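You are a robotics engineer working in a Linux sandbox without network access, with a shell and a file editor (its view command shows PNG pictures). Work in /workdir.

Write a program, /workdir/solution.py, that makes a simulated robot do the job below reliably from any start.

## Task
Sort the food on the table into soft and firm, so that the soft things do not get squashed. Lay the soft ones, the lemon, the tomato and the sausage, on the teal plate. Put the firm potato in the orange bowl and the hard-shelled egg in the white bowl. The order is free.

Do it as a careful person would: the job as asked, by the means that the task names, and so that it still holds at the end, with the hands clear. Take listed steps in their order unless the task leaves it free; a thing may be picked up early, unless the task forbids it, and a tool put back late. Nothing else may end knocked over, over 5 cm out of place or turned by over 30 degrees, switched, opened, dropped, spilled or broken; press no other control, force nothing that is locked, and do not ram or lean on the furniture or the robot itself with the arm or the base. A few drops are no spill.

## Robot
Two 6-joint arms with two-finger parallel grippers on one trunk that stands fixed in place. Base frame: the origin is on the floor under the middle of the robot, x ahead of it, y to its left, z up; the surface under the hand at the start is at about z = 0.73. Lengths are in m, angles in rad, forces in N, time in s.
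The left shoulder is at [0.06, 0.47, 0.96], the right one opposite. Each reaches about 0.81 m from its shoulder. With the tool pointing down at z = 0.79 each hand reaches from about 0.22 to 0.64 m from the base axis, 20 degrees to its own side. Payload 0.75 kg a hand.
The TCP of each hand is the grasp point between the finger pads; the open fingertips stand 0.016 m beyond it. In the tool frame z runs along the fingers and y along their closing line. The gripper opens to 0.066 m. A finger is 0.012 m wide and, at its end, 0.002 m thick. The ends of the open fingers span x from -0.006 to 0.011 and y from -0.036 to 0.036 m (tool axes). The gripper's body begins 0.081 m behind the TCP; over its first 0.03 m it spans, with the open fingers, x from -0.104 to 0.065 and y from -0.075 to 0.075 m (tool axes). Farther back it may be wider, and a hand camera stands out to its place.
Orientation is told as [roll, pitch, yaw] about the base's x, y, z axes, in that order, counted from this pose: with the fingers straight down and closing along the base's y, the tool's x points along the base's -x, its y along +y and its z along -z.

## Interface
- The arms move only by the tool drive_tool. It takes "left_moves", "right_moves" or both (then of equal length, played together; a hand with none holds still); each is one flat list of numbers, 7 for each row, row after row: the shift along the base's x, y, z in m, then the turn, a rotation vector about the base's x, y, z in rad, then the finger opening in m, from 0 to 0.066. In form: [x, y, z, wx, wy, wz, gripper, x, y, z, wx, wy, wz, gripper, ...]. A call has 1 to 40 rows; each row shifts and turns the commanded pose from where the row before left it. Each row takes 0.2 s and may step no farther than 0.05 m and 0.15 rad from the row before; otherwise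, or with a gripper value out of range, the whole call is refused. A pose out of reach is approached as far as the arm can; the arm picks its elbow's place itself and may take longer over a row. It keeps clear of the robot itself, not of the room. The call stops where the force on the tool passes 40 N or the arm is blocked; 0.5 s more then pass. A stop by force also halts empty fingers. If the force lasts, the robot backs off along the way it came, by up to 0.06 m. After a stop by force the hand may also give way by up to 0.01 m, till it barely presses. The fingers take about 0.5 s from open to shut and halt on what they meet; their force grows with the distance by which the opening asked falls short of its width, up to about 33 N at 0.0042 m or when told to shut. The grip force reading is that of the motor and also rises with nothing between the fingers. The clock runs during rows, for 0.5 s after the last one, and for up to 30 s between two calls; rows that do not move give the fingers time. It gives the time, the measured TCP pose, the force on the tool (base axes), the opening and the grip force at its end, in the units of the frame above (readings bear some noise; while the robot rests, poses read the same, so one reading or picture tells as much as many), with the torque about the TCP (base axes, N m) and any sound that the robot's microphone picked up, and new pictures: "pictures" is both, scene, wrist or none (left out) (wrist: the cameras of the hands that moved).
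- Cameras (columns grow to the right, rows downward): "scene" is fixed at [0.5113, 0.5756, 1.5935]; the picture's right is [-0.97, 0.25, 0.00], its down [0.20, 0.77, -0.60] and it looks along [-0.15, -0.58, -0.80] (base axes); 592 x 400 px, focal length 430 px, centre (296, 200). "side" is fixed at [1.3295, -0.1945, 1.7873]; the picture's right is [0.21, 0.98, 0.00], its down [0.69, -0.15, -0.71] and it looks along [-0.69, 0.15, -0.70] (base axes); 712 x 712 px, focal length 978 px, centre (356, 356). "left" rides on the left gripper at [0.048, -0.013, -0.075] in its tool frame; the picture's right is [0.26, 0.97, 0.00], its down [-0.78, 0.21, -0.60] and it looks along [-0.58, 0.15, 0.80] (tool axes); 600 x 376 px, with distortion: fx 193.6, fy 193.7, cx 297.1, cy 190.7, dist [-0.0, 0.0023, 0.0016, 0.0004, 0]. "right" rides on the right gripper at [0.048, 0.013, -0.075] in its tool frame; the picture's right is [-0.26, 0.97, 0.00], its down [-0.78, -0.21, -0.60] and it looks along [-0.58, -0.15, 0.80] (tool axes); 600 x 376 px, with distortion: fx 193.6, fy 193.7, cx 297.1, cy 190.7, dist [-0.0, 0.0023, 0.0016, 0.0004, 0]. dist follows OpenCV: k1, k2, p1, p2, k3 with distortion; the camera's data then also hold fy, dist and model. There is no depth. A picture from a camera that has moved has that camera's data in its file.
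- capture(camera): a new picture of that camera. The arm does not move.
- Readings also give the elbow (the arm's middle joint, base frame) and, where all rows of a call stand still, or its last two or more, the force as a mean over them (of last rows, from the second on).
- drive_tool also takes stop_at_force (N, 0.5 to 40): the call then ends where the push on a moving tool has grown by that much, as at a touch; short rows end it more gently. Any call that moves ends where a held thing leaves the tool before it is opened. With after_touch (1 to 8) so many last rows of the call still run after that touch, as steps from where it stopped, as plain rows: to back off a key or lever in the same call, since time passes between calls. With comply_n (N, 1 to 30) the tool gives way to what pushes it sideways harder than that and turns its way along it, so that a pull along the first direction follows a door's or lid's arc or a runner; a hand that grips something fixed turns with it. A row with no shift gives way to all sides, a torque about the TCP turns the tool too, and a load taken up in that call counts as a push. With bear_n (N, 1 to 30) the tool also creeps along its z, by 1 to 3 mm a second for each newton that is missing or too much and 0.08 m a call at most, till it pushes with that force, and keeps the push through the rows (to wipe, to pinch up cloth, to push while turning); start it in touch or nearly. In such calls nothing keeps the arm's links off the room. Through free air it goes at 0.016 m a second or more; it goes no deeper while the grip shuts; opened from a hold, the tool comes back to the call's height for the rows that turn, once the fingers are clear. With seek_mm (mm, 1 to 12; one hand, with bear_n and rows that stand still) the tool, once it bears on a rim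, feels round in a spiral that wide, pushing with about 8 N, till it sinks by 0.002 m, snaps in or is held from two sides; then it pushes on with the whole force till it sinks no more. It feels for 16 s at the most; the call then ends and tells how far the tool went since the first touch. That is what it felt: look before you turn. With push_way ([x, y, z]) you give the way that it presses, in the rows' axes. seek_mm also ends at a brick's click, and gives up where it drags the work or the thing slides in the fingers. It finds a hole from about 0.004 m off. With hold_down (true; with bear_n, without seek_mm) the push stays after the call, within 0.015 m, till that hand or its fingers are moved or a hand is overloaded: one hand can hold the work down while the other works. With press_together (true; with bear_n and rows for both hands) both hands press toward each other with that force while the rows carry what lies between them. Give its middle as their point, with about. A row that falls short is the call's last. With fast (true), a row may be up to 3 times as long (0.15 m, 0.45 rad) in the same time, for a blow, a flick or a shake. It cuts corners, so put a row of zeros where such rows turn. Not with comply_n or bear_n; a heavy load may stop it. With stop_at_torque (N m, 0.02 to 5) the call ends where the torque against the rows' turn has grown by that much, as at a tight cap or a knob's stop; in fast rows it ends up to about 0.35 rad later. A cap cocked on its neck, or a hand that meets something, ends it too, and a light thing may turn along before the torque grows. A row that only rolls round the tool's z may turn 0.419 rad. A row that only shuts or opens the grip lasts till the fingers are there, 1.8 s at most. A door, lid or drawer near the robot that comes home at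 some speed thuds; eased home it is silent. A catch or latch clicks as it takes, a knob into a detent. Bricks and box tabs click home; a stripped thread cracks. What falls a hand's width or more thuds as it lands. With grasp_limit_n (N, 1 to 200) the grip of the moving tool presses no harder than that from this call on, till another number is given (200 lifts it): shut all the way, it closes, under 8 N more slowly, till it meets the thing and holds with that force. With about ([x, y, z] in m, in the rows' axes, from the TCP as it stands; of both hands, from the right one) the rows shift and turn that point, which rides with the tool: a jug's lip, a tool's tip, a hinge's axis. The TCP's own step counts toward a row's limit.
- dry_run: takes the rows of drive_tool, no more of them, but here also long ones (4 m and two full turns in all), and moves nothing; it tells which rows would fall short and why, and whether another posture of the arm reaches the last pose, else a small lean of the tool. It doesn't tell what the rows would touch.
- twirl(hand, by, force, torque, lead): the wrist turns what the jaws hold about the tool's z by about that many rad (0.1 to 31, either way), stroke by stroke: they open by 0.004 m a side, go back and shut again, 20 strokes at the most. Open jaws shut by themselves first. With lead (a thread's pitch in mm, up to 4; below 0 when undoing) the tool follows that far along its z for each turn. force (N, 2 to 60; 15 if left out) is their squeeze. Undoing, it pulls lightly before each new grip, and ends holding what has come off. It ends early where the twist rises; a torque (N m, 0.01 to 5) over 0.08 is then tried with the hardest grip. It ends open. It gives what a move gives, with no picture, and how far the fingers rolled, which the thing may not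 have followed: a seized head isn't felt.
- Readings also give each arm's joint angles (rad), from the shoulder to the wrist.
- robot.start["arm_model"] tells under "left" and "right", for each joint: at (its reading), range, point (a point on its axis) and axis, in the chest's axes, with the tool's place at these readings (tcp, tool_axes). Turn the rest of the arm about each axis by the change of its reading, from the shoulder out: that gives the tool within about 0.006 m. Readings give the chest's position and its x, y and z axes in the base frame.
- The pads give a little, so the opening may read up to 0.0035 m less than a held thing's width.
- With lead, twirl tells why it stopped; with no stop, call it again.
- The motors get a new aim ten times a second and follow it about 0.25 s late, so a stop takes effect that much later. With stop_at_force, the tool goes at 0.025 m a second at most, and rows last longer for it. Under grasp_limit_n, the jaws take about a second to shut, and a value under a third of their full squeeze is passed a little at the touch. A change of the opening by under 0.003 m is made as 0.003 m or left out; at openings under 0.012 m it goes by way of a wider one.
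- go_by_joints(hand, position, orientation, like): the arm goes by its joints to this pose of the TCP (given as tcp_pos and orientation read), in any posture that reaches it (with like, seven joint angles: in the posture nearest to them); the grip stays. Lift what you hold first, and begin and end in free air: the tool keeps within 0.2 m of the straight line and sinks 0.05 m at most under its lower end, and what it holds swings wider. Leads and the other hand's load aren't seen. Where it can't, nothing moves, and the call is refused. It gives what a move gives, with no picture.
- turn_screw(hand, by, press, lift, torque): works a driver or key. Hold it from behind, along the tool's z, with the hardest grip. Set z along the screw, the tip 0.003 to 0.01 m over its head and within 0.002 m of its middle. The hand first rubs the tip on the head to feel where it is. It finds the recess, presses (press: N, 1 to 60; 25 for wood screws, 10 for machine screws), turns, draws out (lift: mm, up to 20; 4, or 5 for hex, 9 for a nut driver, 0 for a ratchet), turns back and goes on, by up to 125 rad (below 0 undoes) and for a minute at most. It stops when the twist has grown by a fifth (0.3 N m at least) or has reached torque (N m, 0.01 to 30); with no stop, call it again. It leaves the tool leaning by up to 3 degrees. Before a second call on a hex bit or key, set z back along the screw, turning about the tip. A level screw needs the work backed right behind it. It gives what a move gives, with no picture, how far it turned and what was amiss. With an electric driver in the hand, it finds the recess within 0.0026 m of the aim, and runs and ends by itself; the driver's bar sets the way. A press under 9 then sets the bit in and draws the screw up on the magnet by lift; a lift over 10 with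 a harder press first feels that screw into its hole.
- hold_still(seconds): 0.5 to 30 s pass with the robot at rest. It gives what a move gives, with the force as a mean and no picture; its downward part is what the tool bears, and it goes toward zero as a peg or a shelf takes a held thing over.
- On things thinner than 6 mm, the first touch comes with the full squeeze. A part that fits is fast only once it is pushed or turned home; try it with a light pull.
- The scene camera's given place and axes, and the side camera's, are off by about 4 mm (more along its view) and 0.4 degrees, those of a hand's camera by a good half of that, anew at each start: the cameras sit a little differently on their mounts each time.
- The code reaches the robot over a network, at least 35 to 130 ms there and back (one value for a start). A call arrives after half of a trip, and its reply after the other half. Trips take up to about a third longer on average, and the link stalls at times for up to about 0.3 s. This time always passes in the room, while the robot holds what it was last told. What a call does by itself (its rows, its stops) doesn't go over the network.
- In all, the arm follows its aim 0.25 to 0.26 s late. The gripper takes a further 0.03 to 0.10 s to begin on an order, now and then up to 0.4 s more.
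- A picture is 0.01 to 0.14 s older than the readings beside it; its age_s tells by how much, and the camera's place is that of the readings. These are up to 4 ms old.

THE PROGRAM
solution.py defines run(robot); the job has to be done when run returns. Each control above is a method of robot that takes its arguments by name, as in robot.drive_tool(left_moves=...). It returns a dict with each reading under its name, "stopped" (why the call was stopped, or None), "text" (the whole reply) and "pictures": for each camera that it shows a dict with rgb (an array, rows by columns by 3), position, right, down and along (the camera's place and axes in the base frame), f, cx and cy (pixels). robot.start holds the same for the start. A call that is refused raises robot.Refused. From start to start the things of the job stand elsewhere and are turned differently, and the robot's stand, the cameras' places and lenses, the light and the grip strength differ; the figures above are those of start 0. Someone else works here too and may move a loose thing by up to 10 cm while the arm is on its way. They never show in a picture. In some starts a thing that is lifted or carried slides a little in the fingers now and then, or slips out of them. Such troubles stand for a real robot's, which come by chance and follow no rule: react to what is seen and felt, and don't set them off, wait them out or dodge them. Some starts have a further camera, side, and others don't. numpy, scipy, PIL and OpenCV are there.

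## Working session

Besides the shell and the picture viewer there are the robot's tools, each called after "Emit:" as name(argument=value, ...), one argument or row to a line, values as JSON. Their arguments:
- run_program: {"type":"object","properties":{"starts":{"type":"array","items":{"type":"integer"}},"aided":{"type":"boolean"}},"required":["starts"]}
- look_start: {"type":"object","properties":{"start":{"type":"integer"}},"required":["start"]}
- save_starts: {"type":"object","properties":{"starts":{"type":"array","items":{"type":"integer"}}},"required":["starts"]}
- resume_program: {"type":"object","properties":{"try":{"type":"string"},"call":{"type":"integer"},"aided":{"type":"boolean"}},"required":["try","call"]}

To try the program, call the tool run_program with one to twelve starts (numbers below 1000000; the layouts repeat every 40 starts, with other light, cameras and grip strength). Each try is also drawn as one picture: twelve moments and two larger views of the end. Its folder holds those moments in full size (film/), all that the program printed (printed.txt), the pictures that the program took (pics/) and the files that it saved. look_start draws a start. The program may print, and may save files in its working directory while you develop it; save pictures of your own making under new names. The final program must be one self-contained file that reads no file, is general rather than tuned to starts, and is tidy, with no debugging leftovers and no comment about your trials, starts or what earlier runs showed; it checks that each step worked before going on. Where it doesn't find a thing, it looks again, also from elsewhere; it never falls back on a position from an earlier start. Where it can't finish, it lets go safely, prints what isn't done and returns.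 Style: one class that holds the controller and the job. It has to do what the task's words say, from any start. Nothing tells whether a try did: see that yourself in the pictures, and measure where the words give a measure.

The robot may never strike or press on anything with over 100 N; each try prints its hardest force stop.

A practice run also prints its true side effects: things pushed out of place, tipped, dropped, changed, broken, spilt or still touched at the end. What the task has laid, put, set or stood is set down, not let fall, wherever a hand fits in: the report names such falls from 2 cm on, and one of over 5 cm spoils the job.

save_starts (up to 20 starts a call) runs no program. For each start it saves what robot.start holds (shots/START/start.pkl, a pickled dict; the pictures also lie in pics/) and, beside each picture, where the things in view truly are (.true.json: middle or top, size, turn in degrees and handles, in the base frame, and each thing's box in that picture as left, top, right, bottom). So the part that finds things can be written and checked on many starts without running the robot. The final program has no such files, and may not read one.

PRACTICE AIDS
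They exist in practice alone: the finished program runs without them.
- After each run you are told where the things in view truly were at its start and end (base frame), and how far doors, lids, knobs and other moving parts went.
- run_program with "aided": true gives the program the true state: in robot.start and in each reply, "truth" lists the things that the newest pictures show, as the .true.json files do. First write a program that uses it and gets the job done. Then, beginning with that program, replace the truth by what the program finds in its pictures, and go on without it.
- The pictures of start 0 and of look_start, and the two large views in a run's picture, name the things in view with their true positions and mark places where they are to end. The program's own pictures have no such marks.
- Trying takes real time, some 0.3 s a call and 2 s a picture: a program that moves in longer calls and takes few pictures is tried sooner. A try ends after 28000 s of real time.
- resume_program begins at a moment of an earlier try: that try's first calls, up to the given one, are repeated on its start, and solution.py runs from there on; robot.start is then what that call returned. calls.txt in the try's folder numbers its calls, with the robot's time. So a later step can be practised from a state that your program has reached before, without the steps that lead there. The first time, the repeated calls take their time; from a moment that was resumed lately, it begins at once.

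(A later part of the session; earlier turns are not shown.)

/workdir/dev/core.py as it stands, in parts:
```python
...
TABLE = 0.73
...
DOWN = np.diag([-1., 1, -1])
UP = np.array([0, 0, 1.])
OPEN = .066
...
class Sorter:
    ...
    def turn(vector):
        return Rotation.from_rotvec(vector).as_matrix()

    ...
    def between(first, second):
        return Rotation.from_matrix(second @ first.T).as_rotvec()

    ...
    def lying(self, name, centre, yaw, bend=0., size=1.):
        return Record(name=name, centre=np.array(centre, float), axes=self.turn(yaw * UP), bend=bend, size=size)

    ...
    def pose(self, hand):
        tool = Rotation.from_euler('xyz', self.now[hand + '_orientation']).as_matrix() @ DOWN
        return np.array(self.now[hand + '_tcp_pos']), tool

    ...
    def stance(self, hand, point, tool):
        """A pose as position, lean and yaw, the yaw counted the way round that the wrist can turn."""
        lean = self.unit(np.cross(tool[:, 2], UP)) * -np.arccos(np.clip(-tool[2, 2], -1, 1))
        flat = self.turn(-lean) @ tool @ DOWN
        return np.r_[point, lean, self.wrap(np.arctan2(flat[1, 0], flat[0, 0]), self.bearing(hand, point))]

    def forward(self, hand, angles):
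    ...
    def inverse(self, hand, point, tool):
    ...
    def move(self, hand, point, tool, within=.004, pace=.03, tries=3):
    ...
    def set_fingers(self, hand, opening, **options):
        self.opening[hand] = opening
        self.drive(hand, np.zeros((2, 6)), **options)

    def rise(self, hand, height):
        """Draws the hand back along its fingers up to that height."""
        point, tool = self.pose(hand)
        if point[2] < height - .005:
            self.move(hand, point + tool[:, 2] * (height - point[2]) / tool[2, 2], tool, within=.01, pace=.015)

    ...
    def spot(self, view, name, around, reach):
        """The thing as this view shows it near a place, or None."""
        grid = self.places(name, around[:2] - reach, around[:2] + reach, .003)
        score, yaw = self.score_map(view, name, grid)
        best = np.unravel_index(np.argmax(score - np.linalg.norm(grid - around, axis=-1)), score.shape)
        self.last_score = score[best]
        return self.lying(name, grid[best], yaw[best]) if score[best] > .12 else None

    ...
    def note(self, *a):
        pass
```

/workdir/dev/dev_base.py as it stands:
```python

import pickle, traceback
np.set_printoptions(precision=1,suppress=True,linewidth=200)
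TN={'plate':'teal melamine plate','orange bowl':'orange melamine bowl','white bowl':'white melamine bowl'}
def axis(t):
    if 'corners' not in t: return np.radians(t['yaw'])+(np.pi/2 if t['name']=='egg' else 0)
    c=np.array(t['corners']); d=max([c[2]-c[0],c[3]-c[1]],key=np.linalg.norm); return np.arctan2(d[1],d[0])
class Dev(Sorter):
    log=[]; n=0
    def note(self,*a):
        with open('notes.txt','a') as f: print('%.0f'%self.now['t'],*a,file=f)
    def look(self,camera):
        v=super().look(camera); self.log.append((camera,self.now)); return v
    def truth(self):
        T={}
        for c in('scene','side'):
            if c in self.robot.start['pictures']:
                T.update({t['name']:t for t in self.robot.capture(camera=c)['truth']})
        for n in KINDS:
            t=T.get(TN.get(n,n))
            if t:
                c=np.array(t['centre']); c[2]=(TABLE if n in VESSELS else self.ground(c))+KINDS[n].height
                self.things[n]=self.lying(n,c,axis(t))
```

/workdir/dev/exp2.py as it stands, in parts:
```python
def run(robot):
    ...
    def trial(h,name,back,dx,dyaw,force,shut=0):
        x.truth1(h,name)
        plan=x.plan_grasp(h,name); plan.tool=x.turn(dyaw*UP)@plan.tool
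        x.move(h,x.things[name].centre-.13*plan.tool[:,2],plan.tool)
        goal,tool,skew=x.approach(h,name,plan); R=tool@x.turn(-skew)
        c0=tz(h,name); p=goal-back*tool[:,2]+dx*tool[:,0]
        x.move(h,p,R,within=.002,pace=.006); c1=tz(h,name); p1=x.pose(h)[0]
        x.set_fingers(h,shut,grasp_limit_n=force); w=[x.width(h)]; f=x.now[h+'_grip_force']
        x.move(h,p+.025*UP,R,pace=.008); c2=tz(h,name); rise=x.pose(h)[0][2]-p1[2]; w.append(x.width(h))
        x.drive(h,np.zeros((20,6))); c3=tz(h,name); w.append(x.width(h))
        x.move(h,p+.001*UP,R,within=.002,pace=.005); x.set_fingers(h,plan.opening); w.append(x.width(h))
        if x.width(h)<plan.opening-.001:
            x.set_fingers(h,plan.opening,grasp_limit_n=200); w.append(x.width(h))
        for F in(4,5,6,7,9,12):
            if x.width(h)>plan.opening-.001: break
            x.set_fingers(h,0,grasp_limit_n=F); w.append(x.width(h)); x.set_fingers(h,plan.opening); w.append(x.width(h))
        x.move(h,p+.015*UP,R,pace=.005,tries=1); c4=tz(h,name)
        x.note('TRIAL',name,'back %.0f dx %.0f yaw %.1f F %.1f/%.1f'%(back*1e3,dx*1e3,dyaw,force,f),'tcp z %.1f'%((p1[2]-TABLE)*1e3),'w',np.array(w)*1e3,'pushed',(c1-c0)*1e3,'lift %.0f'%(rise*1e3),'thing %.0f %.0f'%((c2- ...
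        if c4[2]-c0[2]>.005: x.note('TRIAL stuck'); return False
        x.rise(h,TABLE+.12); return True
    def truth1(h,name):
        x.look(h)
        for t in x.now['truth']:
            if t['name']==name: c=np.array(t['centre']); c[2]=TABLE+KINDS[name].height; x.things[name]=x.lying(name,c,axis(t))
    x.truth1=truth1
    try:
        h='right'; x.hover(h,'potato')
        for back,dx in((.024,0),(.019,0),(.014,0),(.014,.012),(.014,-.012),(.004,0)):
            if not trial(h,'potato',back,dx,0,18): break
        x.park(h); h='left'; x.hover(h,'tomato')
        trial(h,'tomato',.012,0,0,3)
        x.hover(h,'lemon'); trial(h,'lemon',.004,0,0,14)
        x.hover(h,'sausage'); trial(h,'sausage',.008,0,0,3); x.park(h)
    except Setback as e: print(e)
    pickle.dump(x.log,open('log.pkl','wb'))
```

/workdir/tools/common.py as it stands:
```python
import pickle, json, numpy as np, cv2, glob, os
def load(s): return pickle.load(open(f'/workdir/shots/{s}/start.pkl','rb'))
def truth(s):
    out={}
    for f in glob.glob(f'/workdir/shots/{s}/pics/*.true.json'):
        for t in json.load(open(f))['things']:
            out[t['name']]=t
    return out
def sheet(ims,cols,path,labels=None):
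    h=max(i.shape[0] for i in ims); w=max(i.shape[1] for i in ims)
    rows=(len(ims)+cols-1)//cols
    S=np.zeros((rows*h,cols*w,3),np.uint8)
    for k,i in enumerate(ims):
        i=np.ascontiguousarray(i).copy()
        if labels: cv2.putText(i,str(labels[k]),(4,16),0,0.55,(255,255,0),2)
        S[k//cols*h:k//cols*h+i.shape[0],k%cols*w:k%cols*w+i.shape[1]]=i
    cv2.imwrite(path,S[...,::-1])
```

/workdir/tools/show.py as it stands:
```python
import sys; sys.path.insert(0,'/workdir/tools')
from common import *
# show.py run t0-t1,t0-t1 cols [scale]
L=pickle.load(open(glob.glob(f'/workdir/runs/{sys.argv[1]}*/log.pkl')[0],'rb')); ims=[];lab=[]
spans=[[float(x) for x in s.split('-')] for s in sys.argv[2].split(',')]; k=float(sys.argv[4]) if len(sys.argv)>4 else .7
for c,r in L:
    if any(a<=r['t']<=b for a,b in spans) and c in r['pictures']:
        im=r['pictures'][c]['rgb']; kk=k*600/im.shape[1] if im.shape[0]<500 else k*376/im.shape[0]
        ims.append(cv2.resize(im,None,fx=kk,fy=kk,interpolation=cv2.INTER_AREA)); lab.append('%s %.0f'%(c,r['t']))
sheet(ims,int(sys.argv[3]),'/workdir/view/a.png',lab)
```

View /workdir/view/a.png

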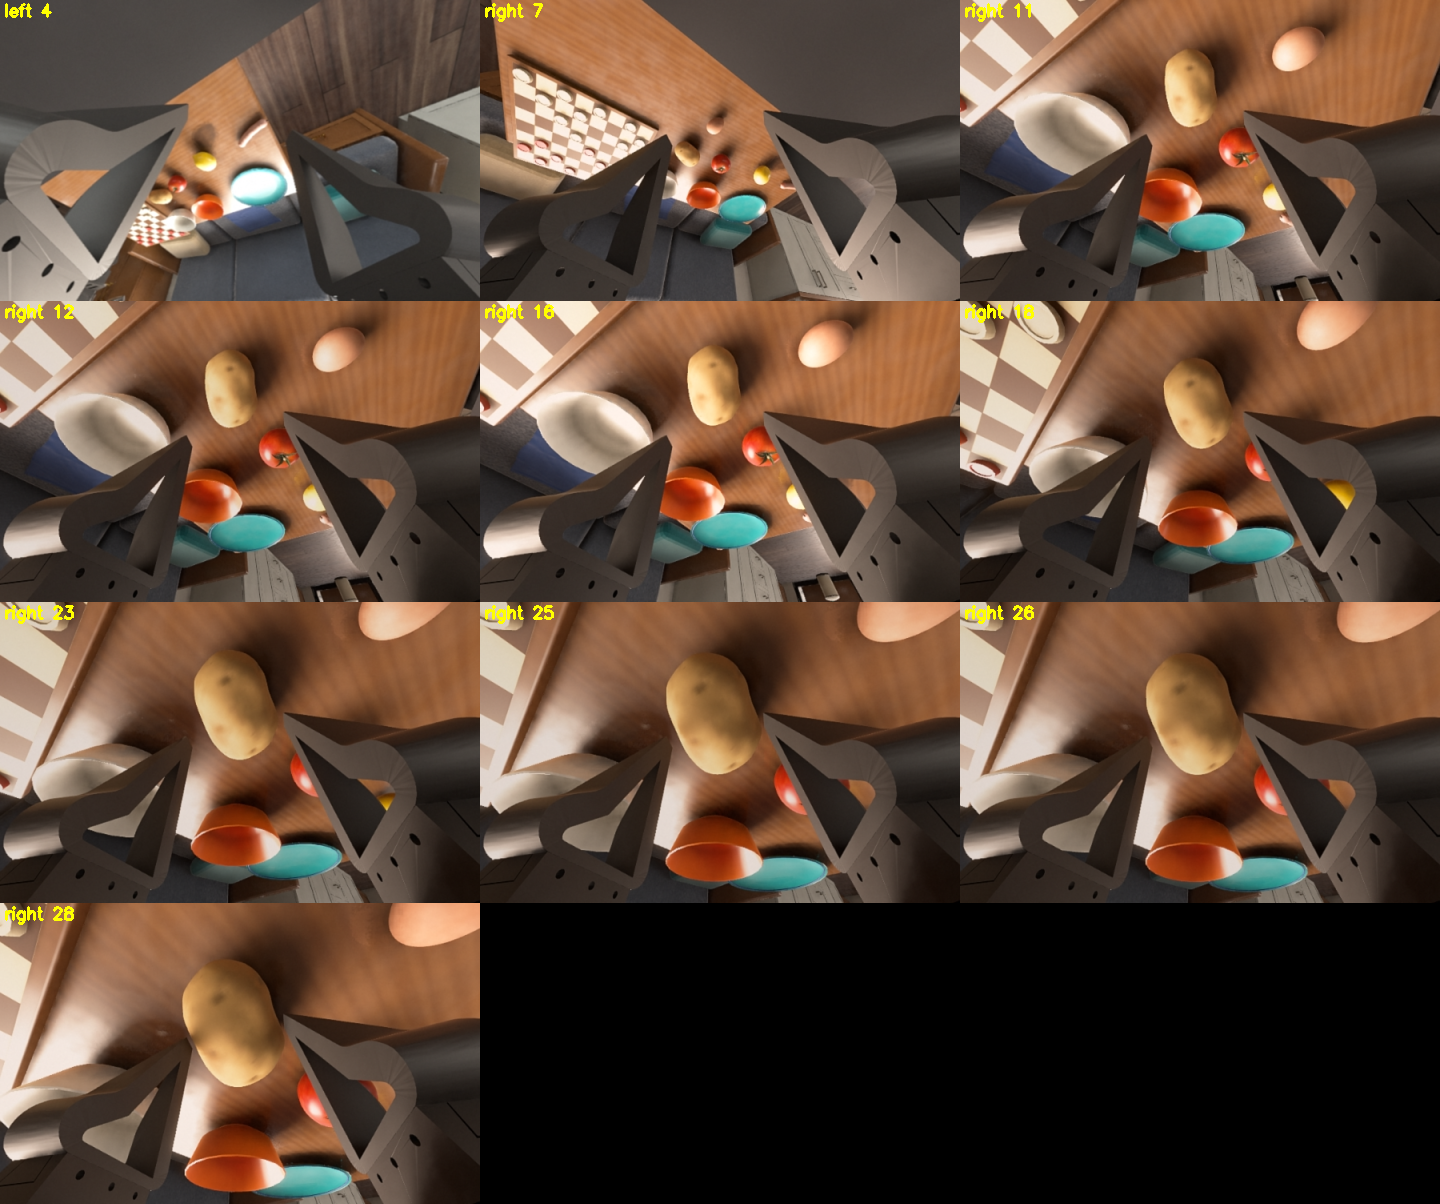

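```bash
cd /workdir; python3 - <<'E'
s=open('dev/exp2.py').read()
s=s.replace("""        x.move(h,p+.025*UP,R,pace=.008); c2""","""        try: x.move(h,p+.025*UP,R,pace=.008)
        except Setback as e:
            x.note('TRIAL lost',name,back,dx,np.array(w)*1e3,'tcp z %.1f'%((p1[2]-TABLE)*1e3),e); x.lag[h]*=0; x.set_fingers(h,OPEN); x.rise(h,TABLE+.12); return True
        c2""")
s=s.replace("((.024,0),(.019,0),(.014,0),(.014,.012),(.014,-.012),(.004,0))","((.020,0),(.016,0),(.012,0),(.008,0),(.004,0))")
open('dev/exp2.py','w').write(s)
c=open('dev/core.py').read()
c=c.replace("if score[best] > .12 else None","if score[best] > .05 else None")
open('dev/core.py','w').write(c)
E
cat dev/core.py dev/dev_base.py dev/exp2.py > solution.py
```

```text
(no output)
```

Emit:
run_program(
  starts=[7],
  aided=true,
)

```text
start 7: the program ran to its end; ended at 259 s after 203 calls; force stops 1, the hardest at 40 N; side effects: lemon is still touched; picture: runs/016_start7/film.png
truly, at the start (base frame, m): lemon middle [0.391, 0.06, 0.758]; teal melamine plate middle [0.615, 0.155, 0.74], turned 13.0 degrees; tomato middle [0.429, -0.102, 0.756]; sausage middle [0.377, 0.239, 0.742]; potato middle [0.455, -0.22, 0.756], turned 73.0 degrees; orange melamine bowl middle [0.593, -0.07, 0.758], turned 180.0 degrees; egg middle [0.32, -0.199, 0.749], turned -108.0 degrees; white melamine bowl middle [0.618, -0.241, 0.758], turned 97.0 degrees; cream checker middle [0.503, -0.36, 0.746], turned -168.0 degrees; cream checker middle [0.463, -0.4, 0.746], turned -118.0 degrees; cream checker middle [0.543, -0.4, 0.746], turned -171.0 degrees; cream checker middle [0.463, -0.48, 0.746], turned -119.0 degrees; cream checker middle [0.503, -0.52, 0.746],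 turned -177.0 degrees; cream checker middle [0.463, -0.56, 0.746], turned -100.0 degrees; red checker middle [0.623, -0.48, 0.746], turned -106.0 degrees; red checker middle [0.663, -0.44, 0.746], turned -108.0 degrees
truly, at the end (base frame, m): lemon middle [0.383, 0.073, 0.758]; teal melamine plate middle [0.615, 0.155, 0.74], turned 13.0 degrees; tomato middle [0.428, -0.101, 0.756]; sausage middle [0.377, 0.239, 0.742]; potato middle [0.448, -0.223, 0.756], turned 65.0 degrees; orange melamine bowl middle [0.593, -0.07, 0.758], turned 180.0 degrees; egg middle [0.32, -0.199, 0.749], turned -108.0 degrees; white melamine bowl middle [0.618, -0.241, 0.758], turned 97.0 degrees; cream checker middle [0.503, -0.36, 0.746], turned -168.0 degrees; cream checker middle [0.463, -0.4, 0.746], turned -118.0 degrees
the left arm was stopped: stopped in row 2 (left hand): the force on the tool passed its limit at 40 N (the readings are from after the stop); the commanded pose is now the measured one
```

```bash
cd /workdir; grep TRIAL runs/016_start7/notes.txt
```

```text
32 TRIAL lost potato 0.02 0 [59.1] tcp z 47.0 the right arm was stopped: stopped in row 5 (right hand): the held thing left the tool; the commanded pose is now the measured one
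74 TRIAL potato back 16 dx 0 yaw 0.0 F 18.0/16.6 tcp z 42.8 w [63. 63. 63. 66.] pushed [2. 0. 0.] lift 25 thing 25 27 after [ 3. -2.  0.]
113 TRIAL potato back 12 dx 0 yaw 0.0 F 18.0/16.7 tcp z 39.7 w [63. 63. 63. 66.] pushed [-1.  0.  0.] lift 25 thing 25 27 after [-3. -3.  0.]
151 TRIAL potato back 8 dx 0 yaw 0.0 F 18.0/15.8 tcp z 35.2 w [62.7 62.7 62.7 66. ] pushed [-2.  2.  1.] lift 25 thing 25 27 after [-5.  0.  0.]
189 TRIAL potato back 4 dx 0 yaw 0.0 F 18.0/16.8 tcp z 28.8 w [62.4 62.4 62.4 66. ] pushed [-1.  1.  0.] lift 25 thing 25 28 after [0. 1. 0.]
252 TRIAL tomato back 12 dx 0 yaw 0.0 F 3.0/4.0 tcp z 38.0 w [63.6 63.6 63.6 63.6 63.6 63.6 63.6 63.6 63.6 63.  66. ] pushed [0. 0. 0.] lift 30 thing 30 31 after [-1.  1.  0.]
```

```bash
cd /workdir; tail -12 runs/016_start7/notes.txt; tail -12 runs/016_start7/calls.txt; ls runs/016_start7/film; python3 tools/show.py 016 192-300 4 .6
```

```text
151 TRIAL potato back 8 dx 0 yaw 0.0 F 18.0/15.8 tcp z 35.2 w [62.7 62.7 62.7 66. ] pushed [-2.  2.  1.] lift 25 thing 25 27 after [-5.  0.  0.]
157 stage potato 0 score 0.36 miss [  1.8  -3.5 131.3] skew [-0.1  0.2 -0. ] size 1.005 flank -0.1
160 stage potato 1 score 0.39 miss [-7.9  1.4 85.7] skew [-0.2 -1.8  0. ] size 1.008 flank 0.3
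162 stage potato 2 score 0.35 miss [-0.   2.2 54.6] skew [-0.9 -2.2 -0.1] size 1.007 flank 0.5
166 stage potato 3 score 0.29 miss [ 0.3  0.2 33. ] skew [-1.2 -2.1 -0.2] size 1.006 flank 0.3
189 TRIAL potato back 4 dx 0 yaw 0.0 F 18.0/16.8 tcp z 28.8 w [62.4 62.4 62.4 66. ] pushed [-1.  1.  0.] lift 25 thing 25 28 after [0. 1. 0.]
205 stage tomato 0 score 0.69 miss [ -3.9  -3.9 127.4] skew [ 0.3  1.  -0. ] size 1.006 flank 0.6
210 stage tomato 1 score 0.73 miss [-4.4  0.2 82.2] skew [ 1.1  0.6 -0.1] size 1.006 flank 0.5
214 stage tomato 2 score 0.69 miss [ 1.   1.  55.6] skew [ 0.8  0.6 -0.1] size 1.006 flank 0.7
218 stage tomato 3 score 0.62 miss [-1.9  0.7 30.4] skew [ 0.6  0.8 -0.1] size 1.007 flank 0.5
221 stage tomato 4 score 0.66 miss [ 1.2 -0.3 34.5] skew [ 0.5  0.8 -0.2] size 1.005 flank 0.6
252 TRIAL tomato back 12 dx 0 yaw 0.0 F 3.0/4.0 tcp z 38.0 w [63.6 63.6 63.6 63.6 63.6 63.6 63.6 63.6 63.6 63.  66. ] pushed [0. 0. 0.] lift 30 thing 30 31 after [-1.  1.  0.]
192 244.6 s drive_tool
193 245.6 s drive_tool
194 246.6 s drive_tool
195 247.6 s drive_tool
196 248.6 s drive_tool
197 249.7 s drive_tool
198 251.5 s drive_tool
199 252.3 s drive_tool
200 254.3 s drive_tool
201 255.6 s drive_tool
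202 258.4 s drive_tool
203 259.3 s drive_tool
00_0s.png
01_13s.png
02_35s.png
03_51s.png
04_67s.png
05_84s.png
06_107s.png
07_126s.png
08_151s.png
09_181s.png
10_225s.png
11_259s.png
```

View /workdir/runs/016_start7/film.png

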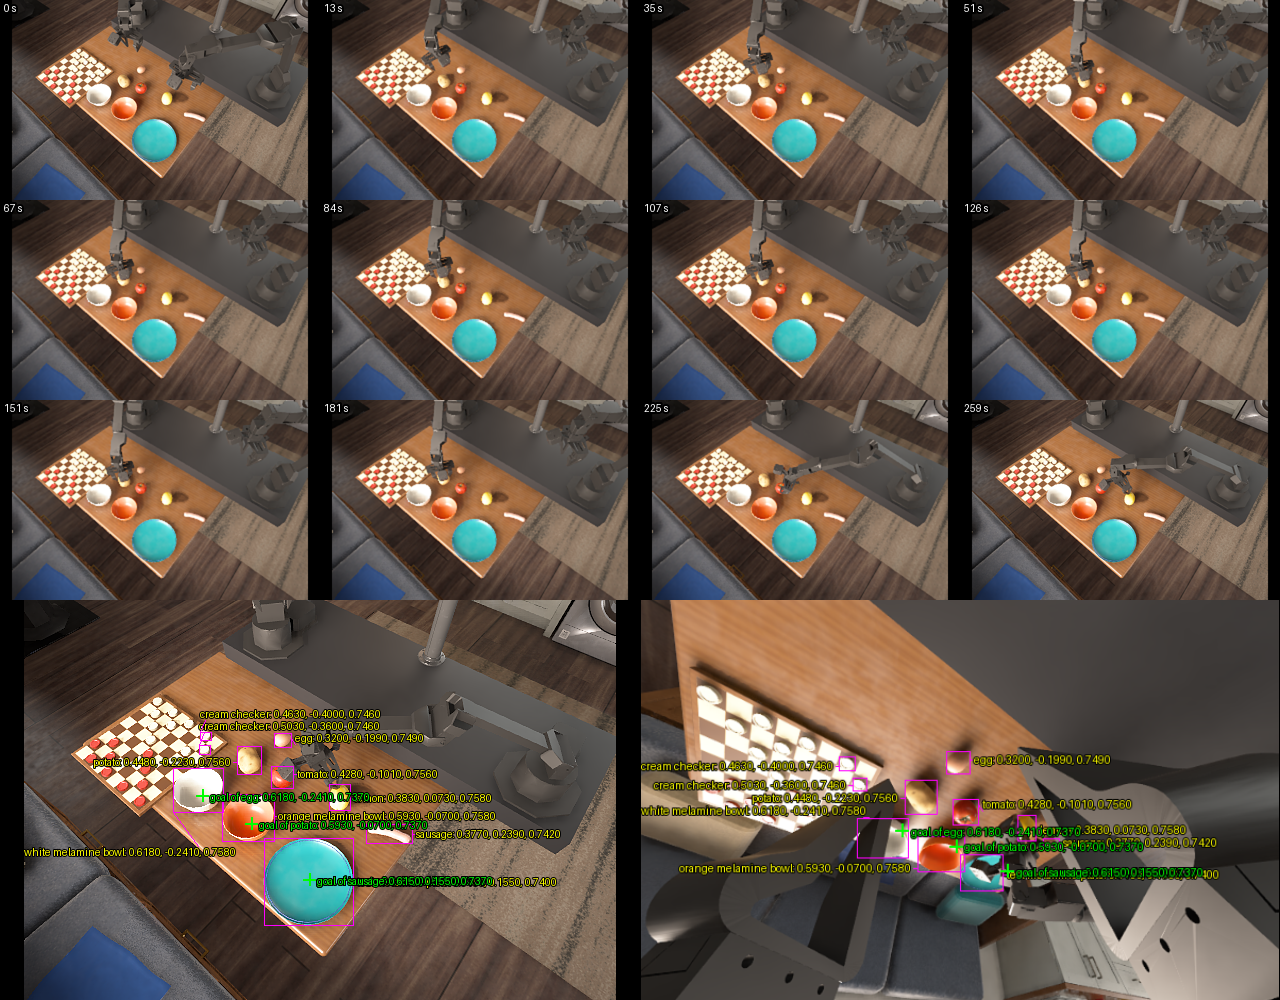

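```bash
cd /workdir; python3 - <<'E'
import sys; sys.path.insert(0,'tools')
from common import *
a=cv2.imread('runs/016_start7/film/10_225s.png')[...,::-1]; b=cv2.imread('runs/016_start7/film/11_259s.png')[...,::-1]
print(a.shape)
h,w=a.shape[:2]
cr=lambda i: cv2.resize(i[int(h*.22):int(h*.6),int(w*.38):int(w*.72)],None,fx=3.5,fy=3.5,interpolation=cv2.INTER_CUBIC)
sheet([cr(a),cr(b)],2,'view/a.png')
L=pickle.load(open('runs/016_start7/log.pkl','rb'))
for c,r in L[-9:]:
    print(c,r['t'],r[c+'_tcp_pos'],r[c+'_orientation'],r[c+'_wrist_force'],r[c+'_joint angles'],[(t['centre']) for t in r['truth'] if t['name']=='lemon'])
E
ls runs/016_start7/pics | tail -5
```

```text
(400, 640, 3)
left 210.2 [0.3977, -0.064, 0.8244] [0.075, -0.585, -1.129] [6.2, -7.8, -6.7] [1.009, 0.789, 0.0, 1.262, -0.017, 0.503, -0.086] [[0.391, 0.06, 0.758]]
left 213.7 [0.4075, -0.0804, 0.8051] [0.098, -0.592, -1.134] [-8.3, 13.1, 4.1] [1.018, 0.885, 0.0, 1.147, -0.066, 0.513, -0.04] [[0.391, 0.06, 0.758]]
left 218.1 [0.4143, -0.0893, 0.7823] [0.082, -0.585, -1.126] [4.2, -7.5, -7.3] [1.012, 0.972, 0.0, 1.054, -0.037, 0.527, -0.065] [[0.391, 0.06, 0.758]]
left 221.1 [0.4154, -0.0893, 0.7874] [0.08, -0.59, -1.126] [11.5, -17.3, -7.7] [1.011, 0.962, 0.0, 1.056, -0.033, 0.529, -0.07] [[0.391, 0.06, 0.758]]
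left 222.1 [0.4153, -0.0893, 0.7876] [0.08, -0.592, -1.126] [10.7, -15.8, -8.1] [1.011, 0.962, 0.0, 1.056, -0.033, 0.529, -0.07] [[0.391, 0.06, 0.758]]
left 225.6 [0.4212, -0.0982, 0.768] [0.077, -0.588, -1.131] [-13.4, 20.0, 4.9] [1.007, 1.045, 0.0, 0.956, -0.017, 0.548, -0.089] [[0.391, 0.06, 0.758]]
left 231.5 [0.4232, -0.1002, 0.7979] [0.088, -0.597, -1.134] [14.3, -25.5, -8.2] [1.009, 0.995, 0.0, 0.955, -0.028, 0.59, -0.082] [[0.391, 0.06, 0.758]]
left 236.9 [0.4234, -0.0999, 0.7995] [0.087, -0.6, -1.135] [11.2, -18.9, -8.2] [1.007, 0.991, 0.0, 0.956, -0.028, 0.588, -0.082] [[0.391, 0.06, 0.758]]
left 252.3 [0.4195, -0.0945, 0.7749] [0.077, -0.558, -1.119] [12.1, -18.3, -7.9] [1.009, 1.03, 0.0, 0.953, -0.031, 0.597, -0.068] [[0.391, 0.06, 0.758]]
216_left.png
218_left.json
218_left.png
233_left.json
233_left.png
```

View /workdir/view/a.png

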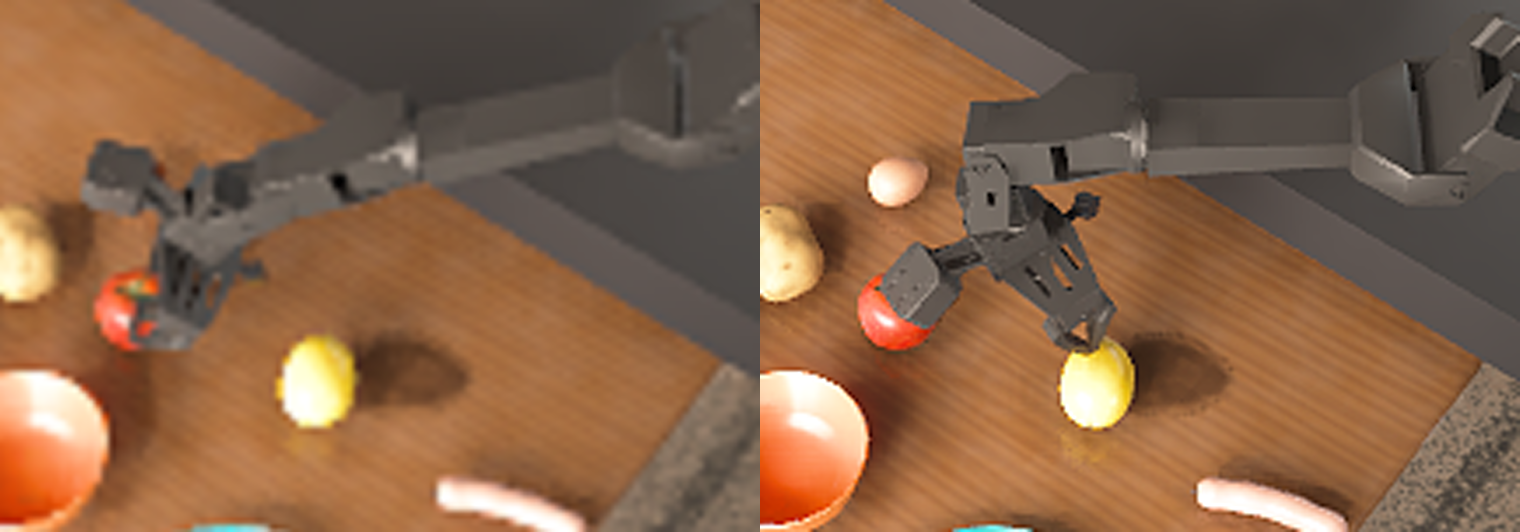

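```bash
cd /workdir; python3 - <<'E'
import sys; sys.path.insert(0,'tools'); sys.path.insert(0,'dev')
from common import *; from core import *
np.set_printoptions(precision=3,suppress=True)
L=pickle.load(open('runs/016_start7/log.pkl','rb'))
X=Sorter(Record(start=load(7))); X.now=L[-1][1]
h='left'; p,R=X.pose(h); p=p+R[:,2]*(TABLE+.14-p[2])/R[2,2]
X.things['lemon']=X.lying('lemon',(.391,.06,.758),0.3)
st=X.stance(h,p,R); print('rebuilt error',np.degrees(np.linalg.norm(X.between(R,X.turn(st[3:6])@X.turn(st[6]*UP)@DOWN))))
for yaw in(.3,-2.7):
    tool=X.turn(yaw*UP)@DOWN; en=X.stance(h,np.array([.391,.06,.898]),tool); via=(st+en)/2
    Rv=X.turn(via[3:6])@X.turn(via[6]*UP)@DOWN
    q=X.inverse(h,via[:3],Rv); print(via[:3],Rv[:,2],'IK gives',X.forward(h,q)[0],q)
E
```

```text
rebuilt error 65.03454721938441
[0.388 0.008 0.884] [-0.156  0.23  -0.961] IK gives [ 0.438 -0.062  0.931] [ 0.956  1.02   0.379 -0.006  1.383  0.479]
[0.388 0.008 0.884] [-0.156  0.23  -0.961] IK gives [ 0.451 -0.081  0.91 ] [ 0.956  1.027  0.459 -0.008  1.197 -1.019]
```

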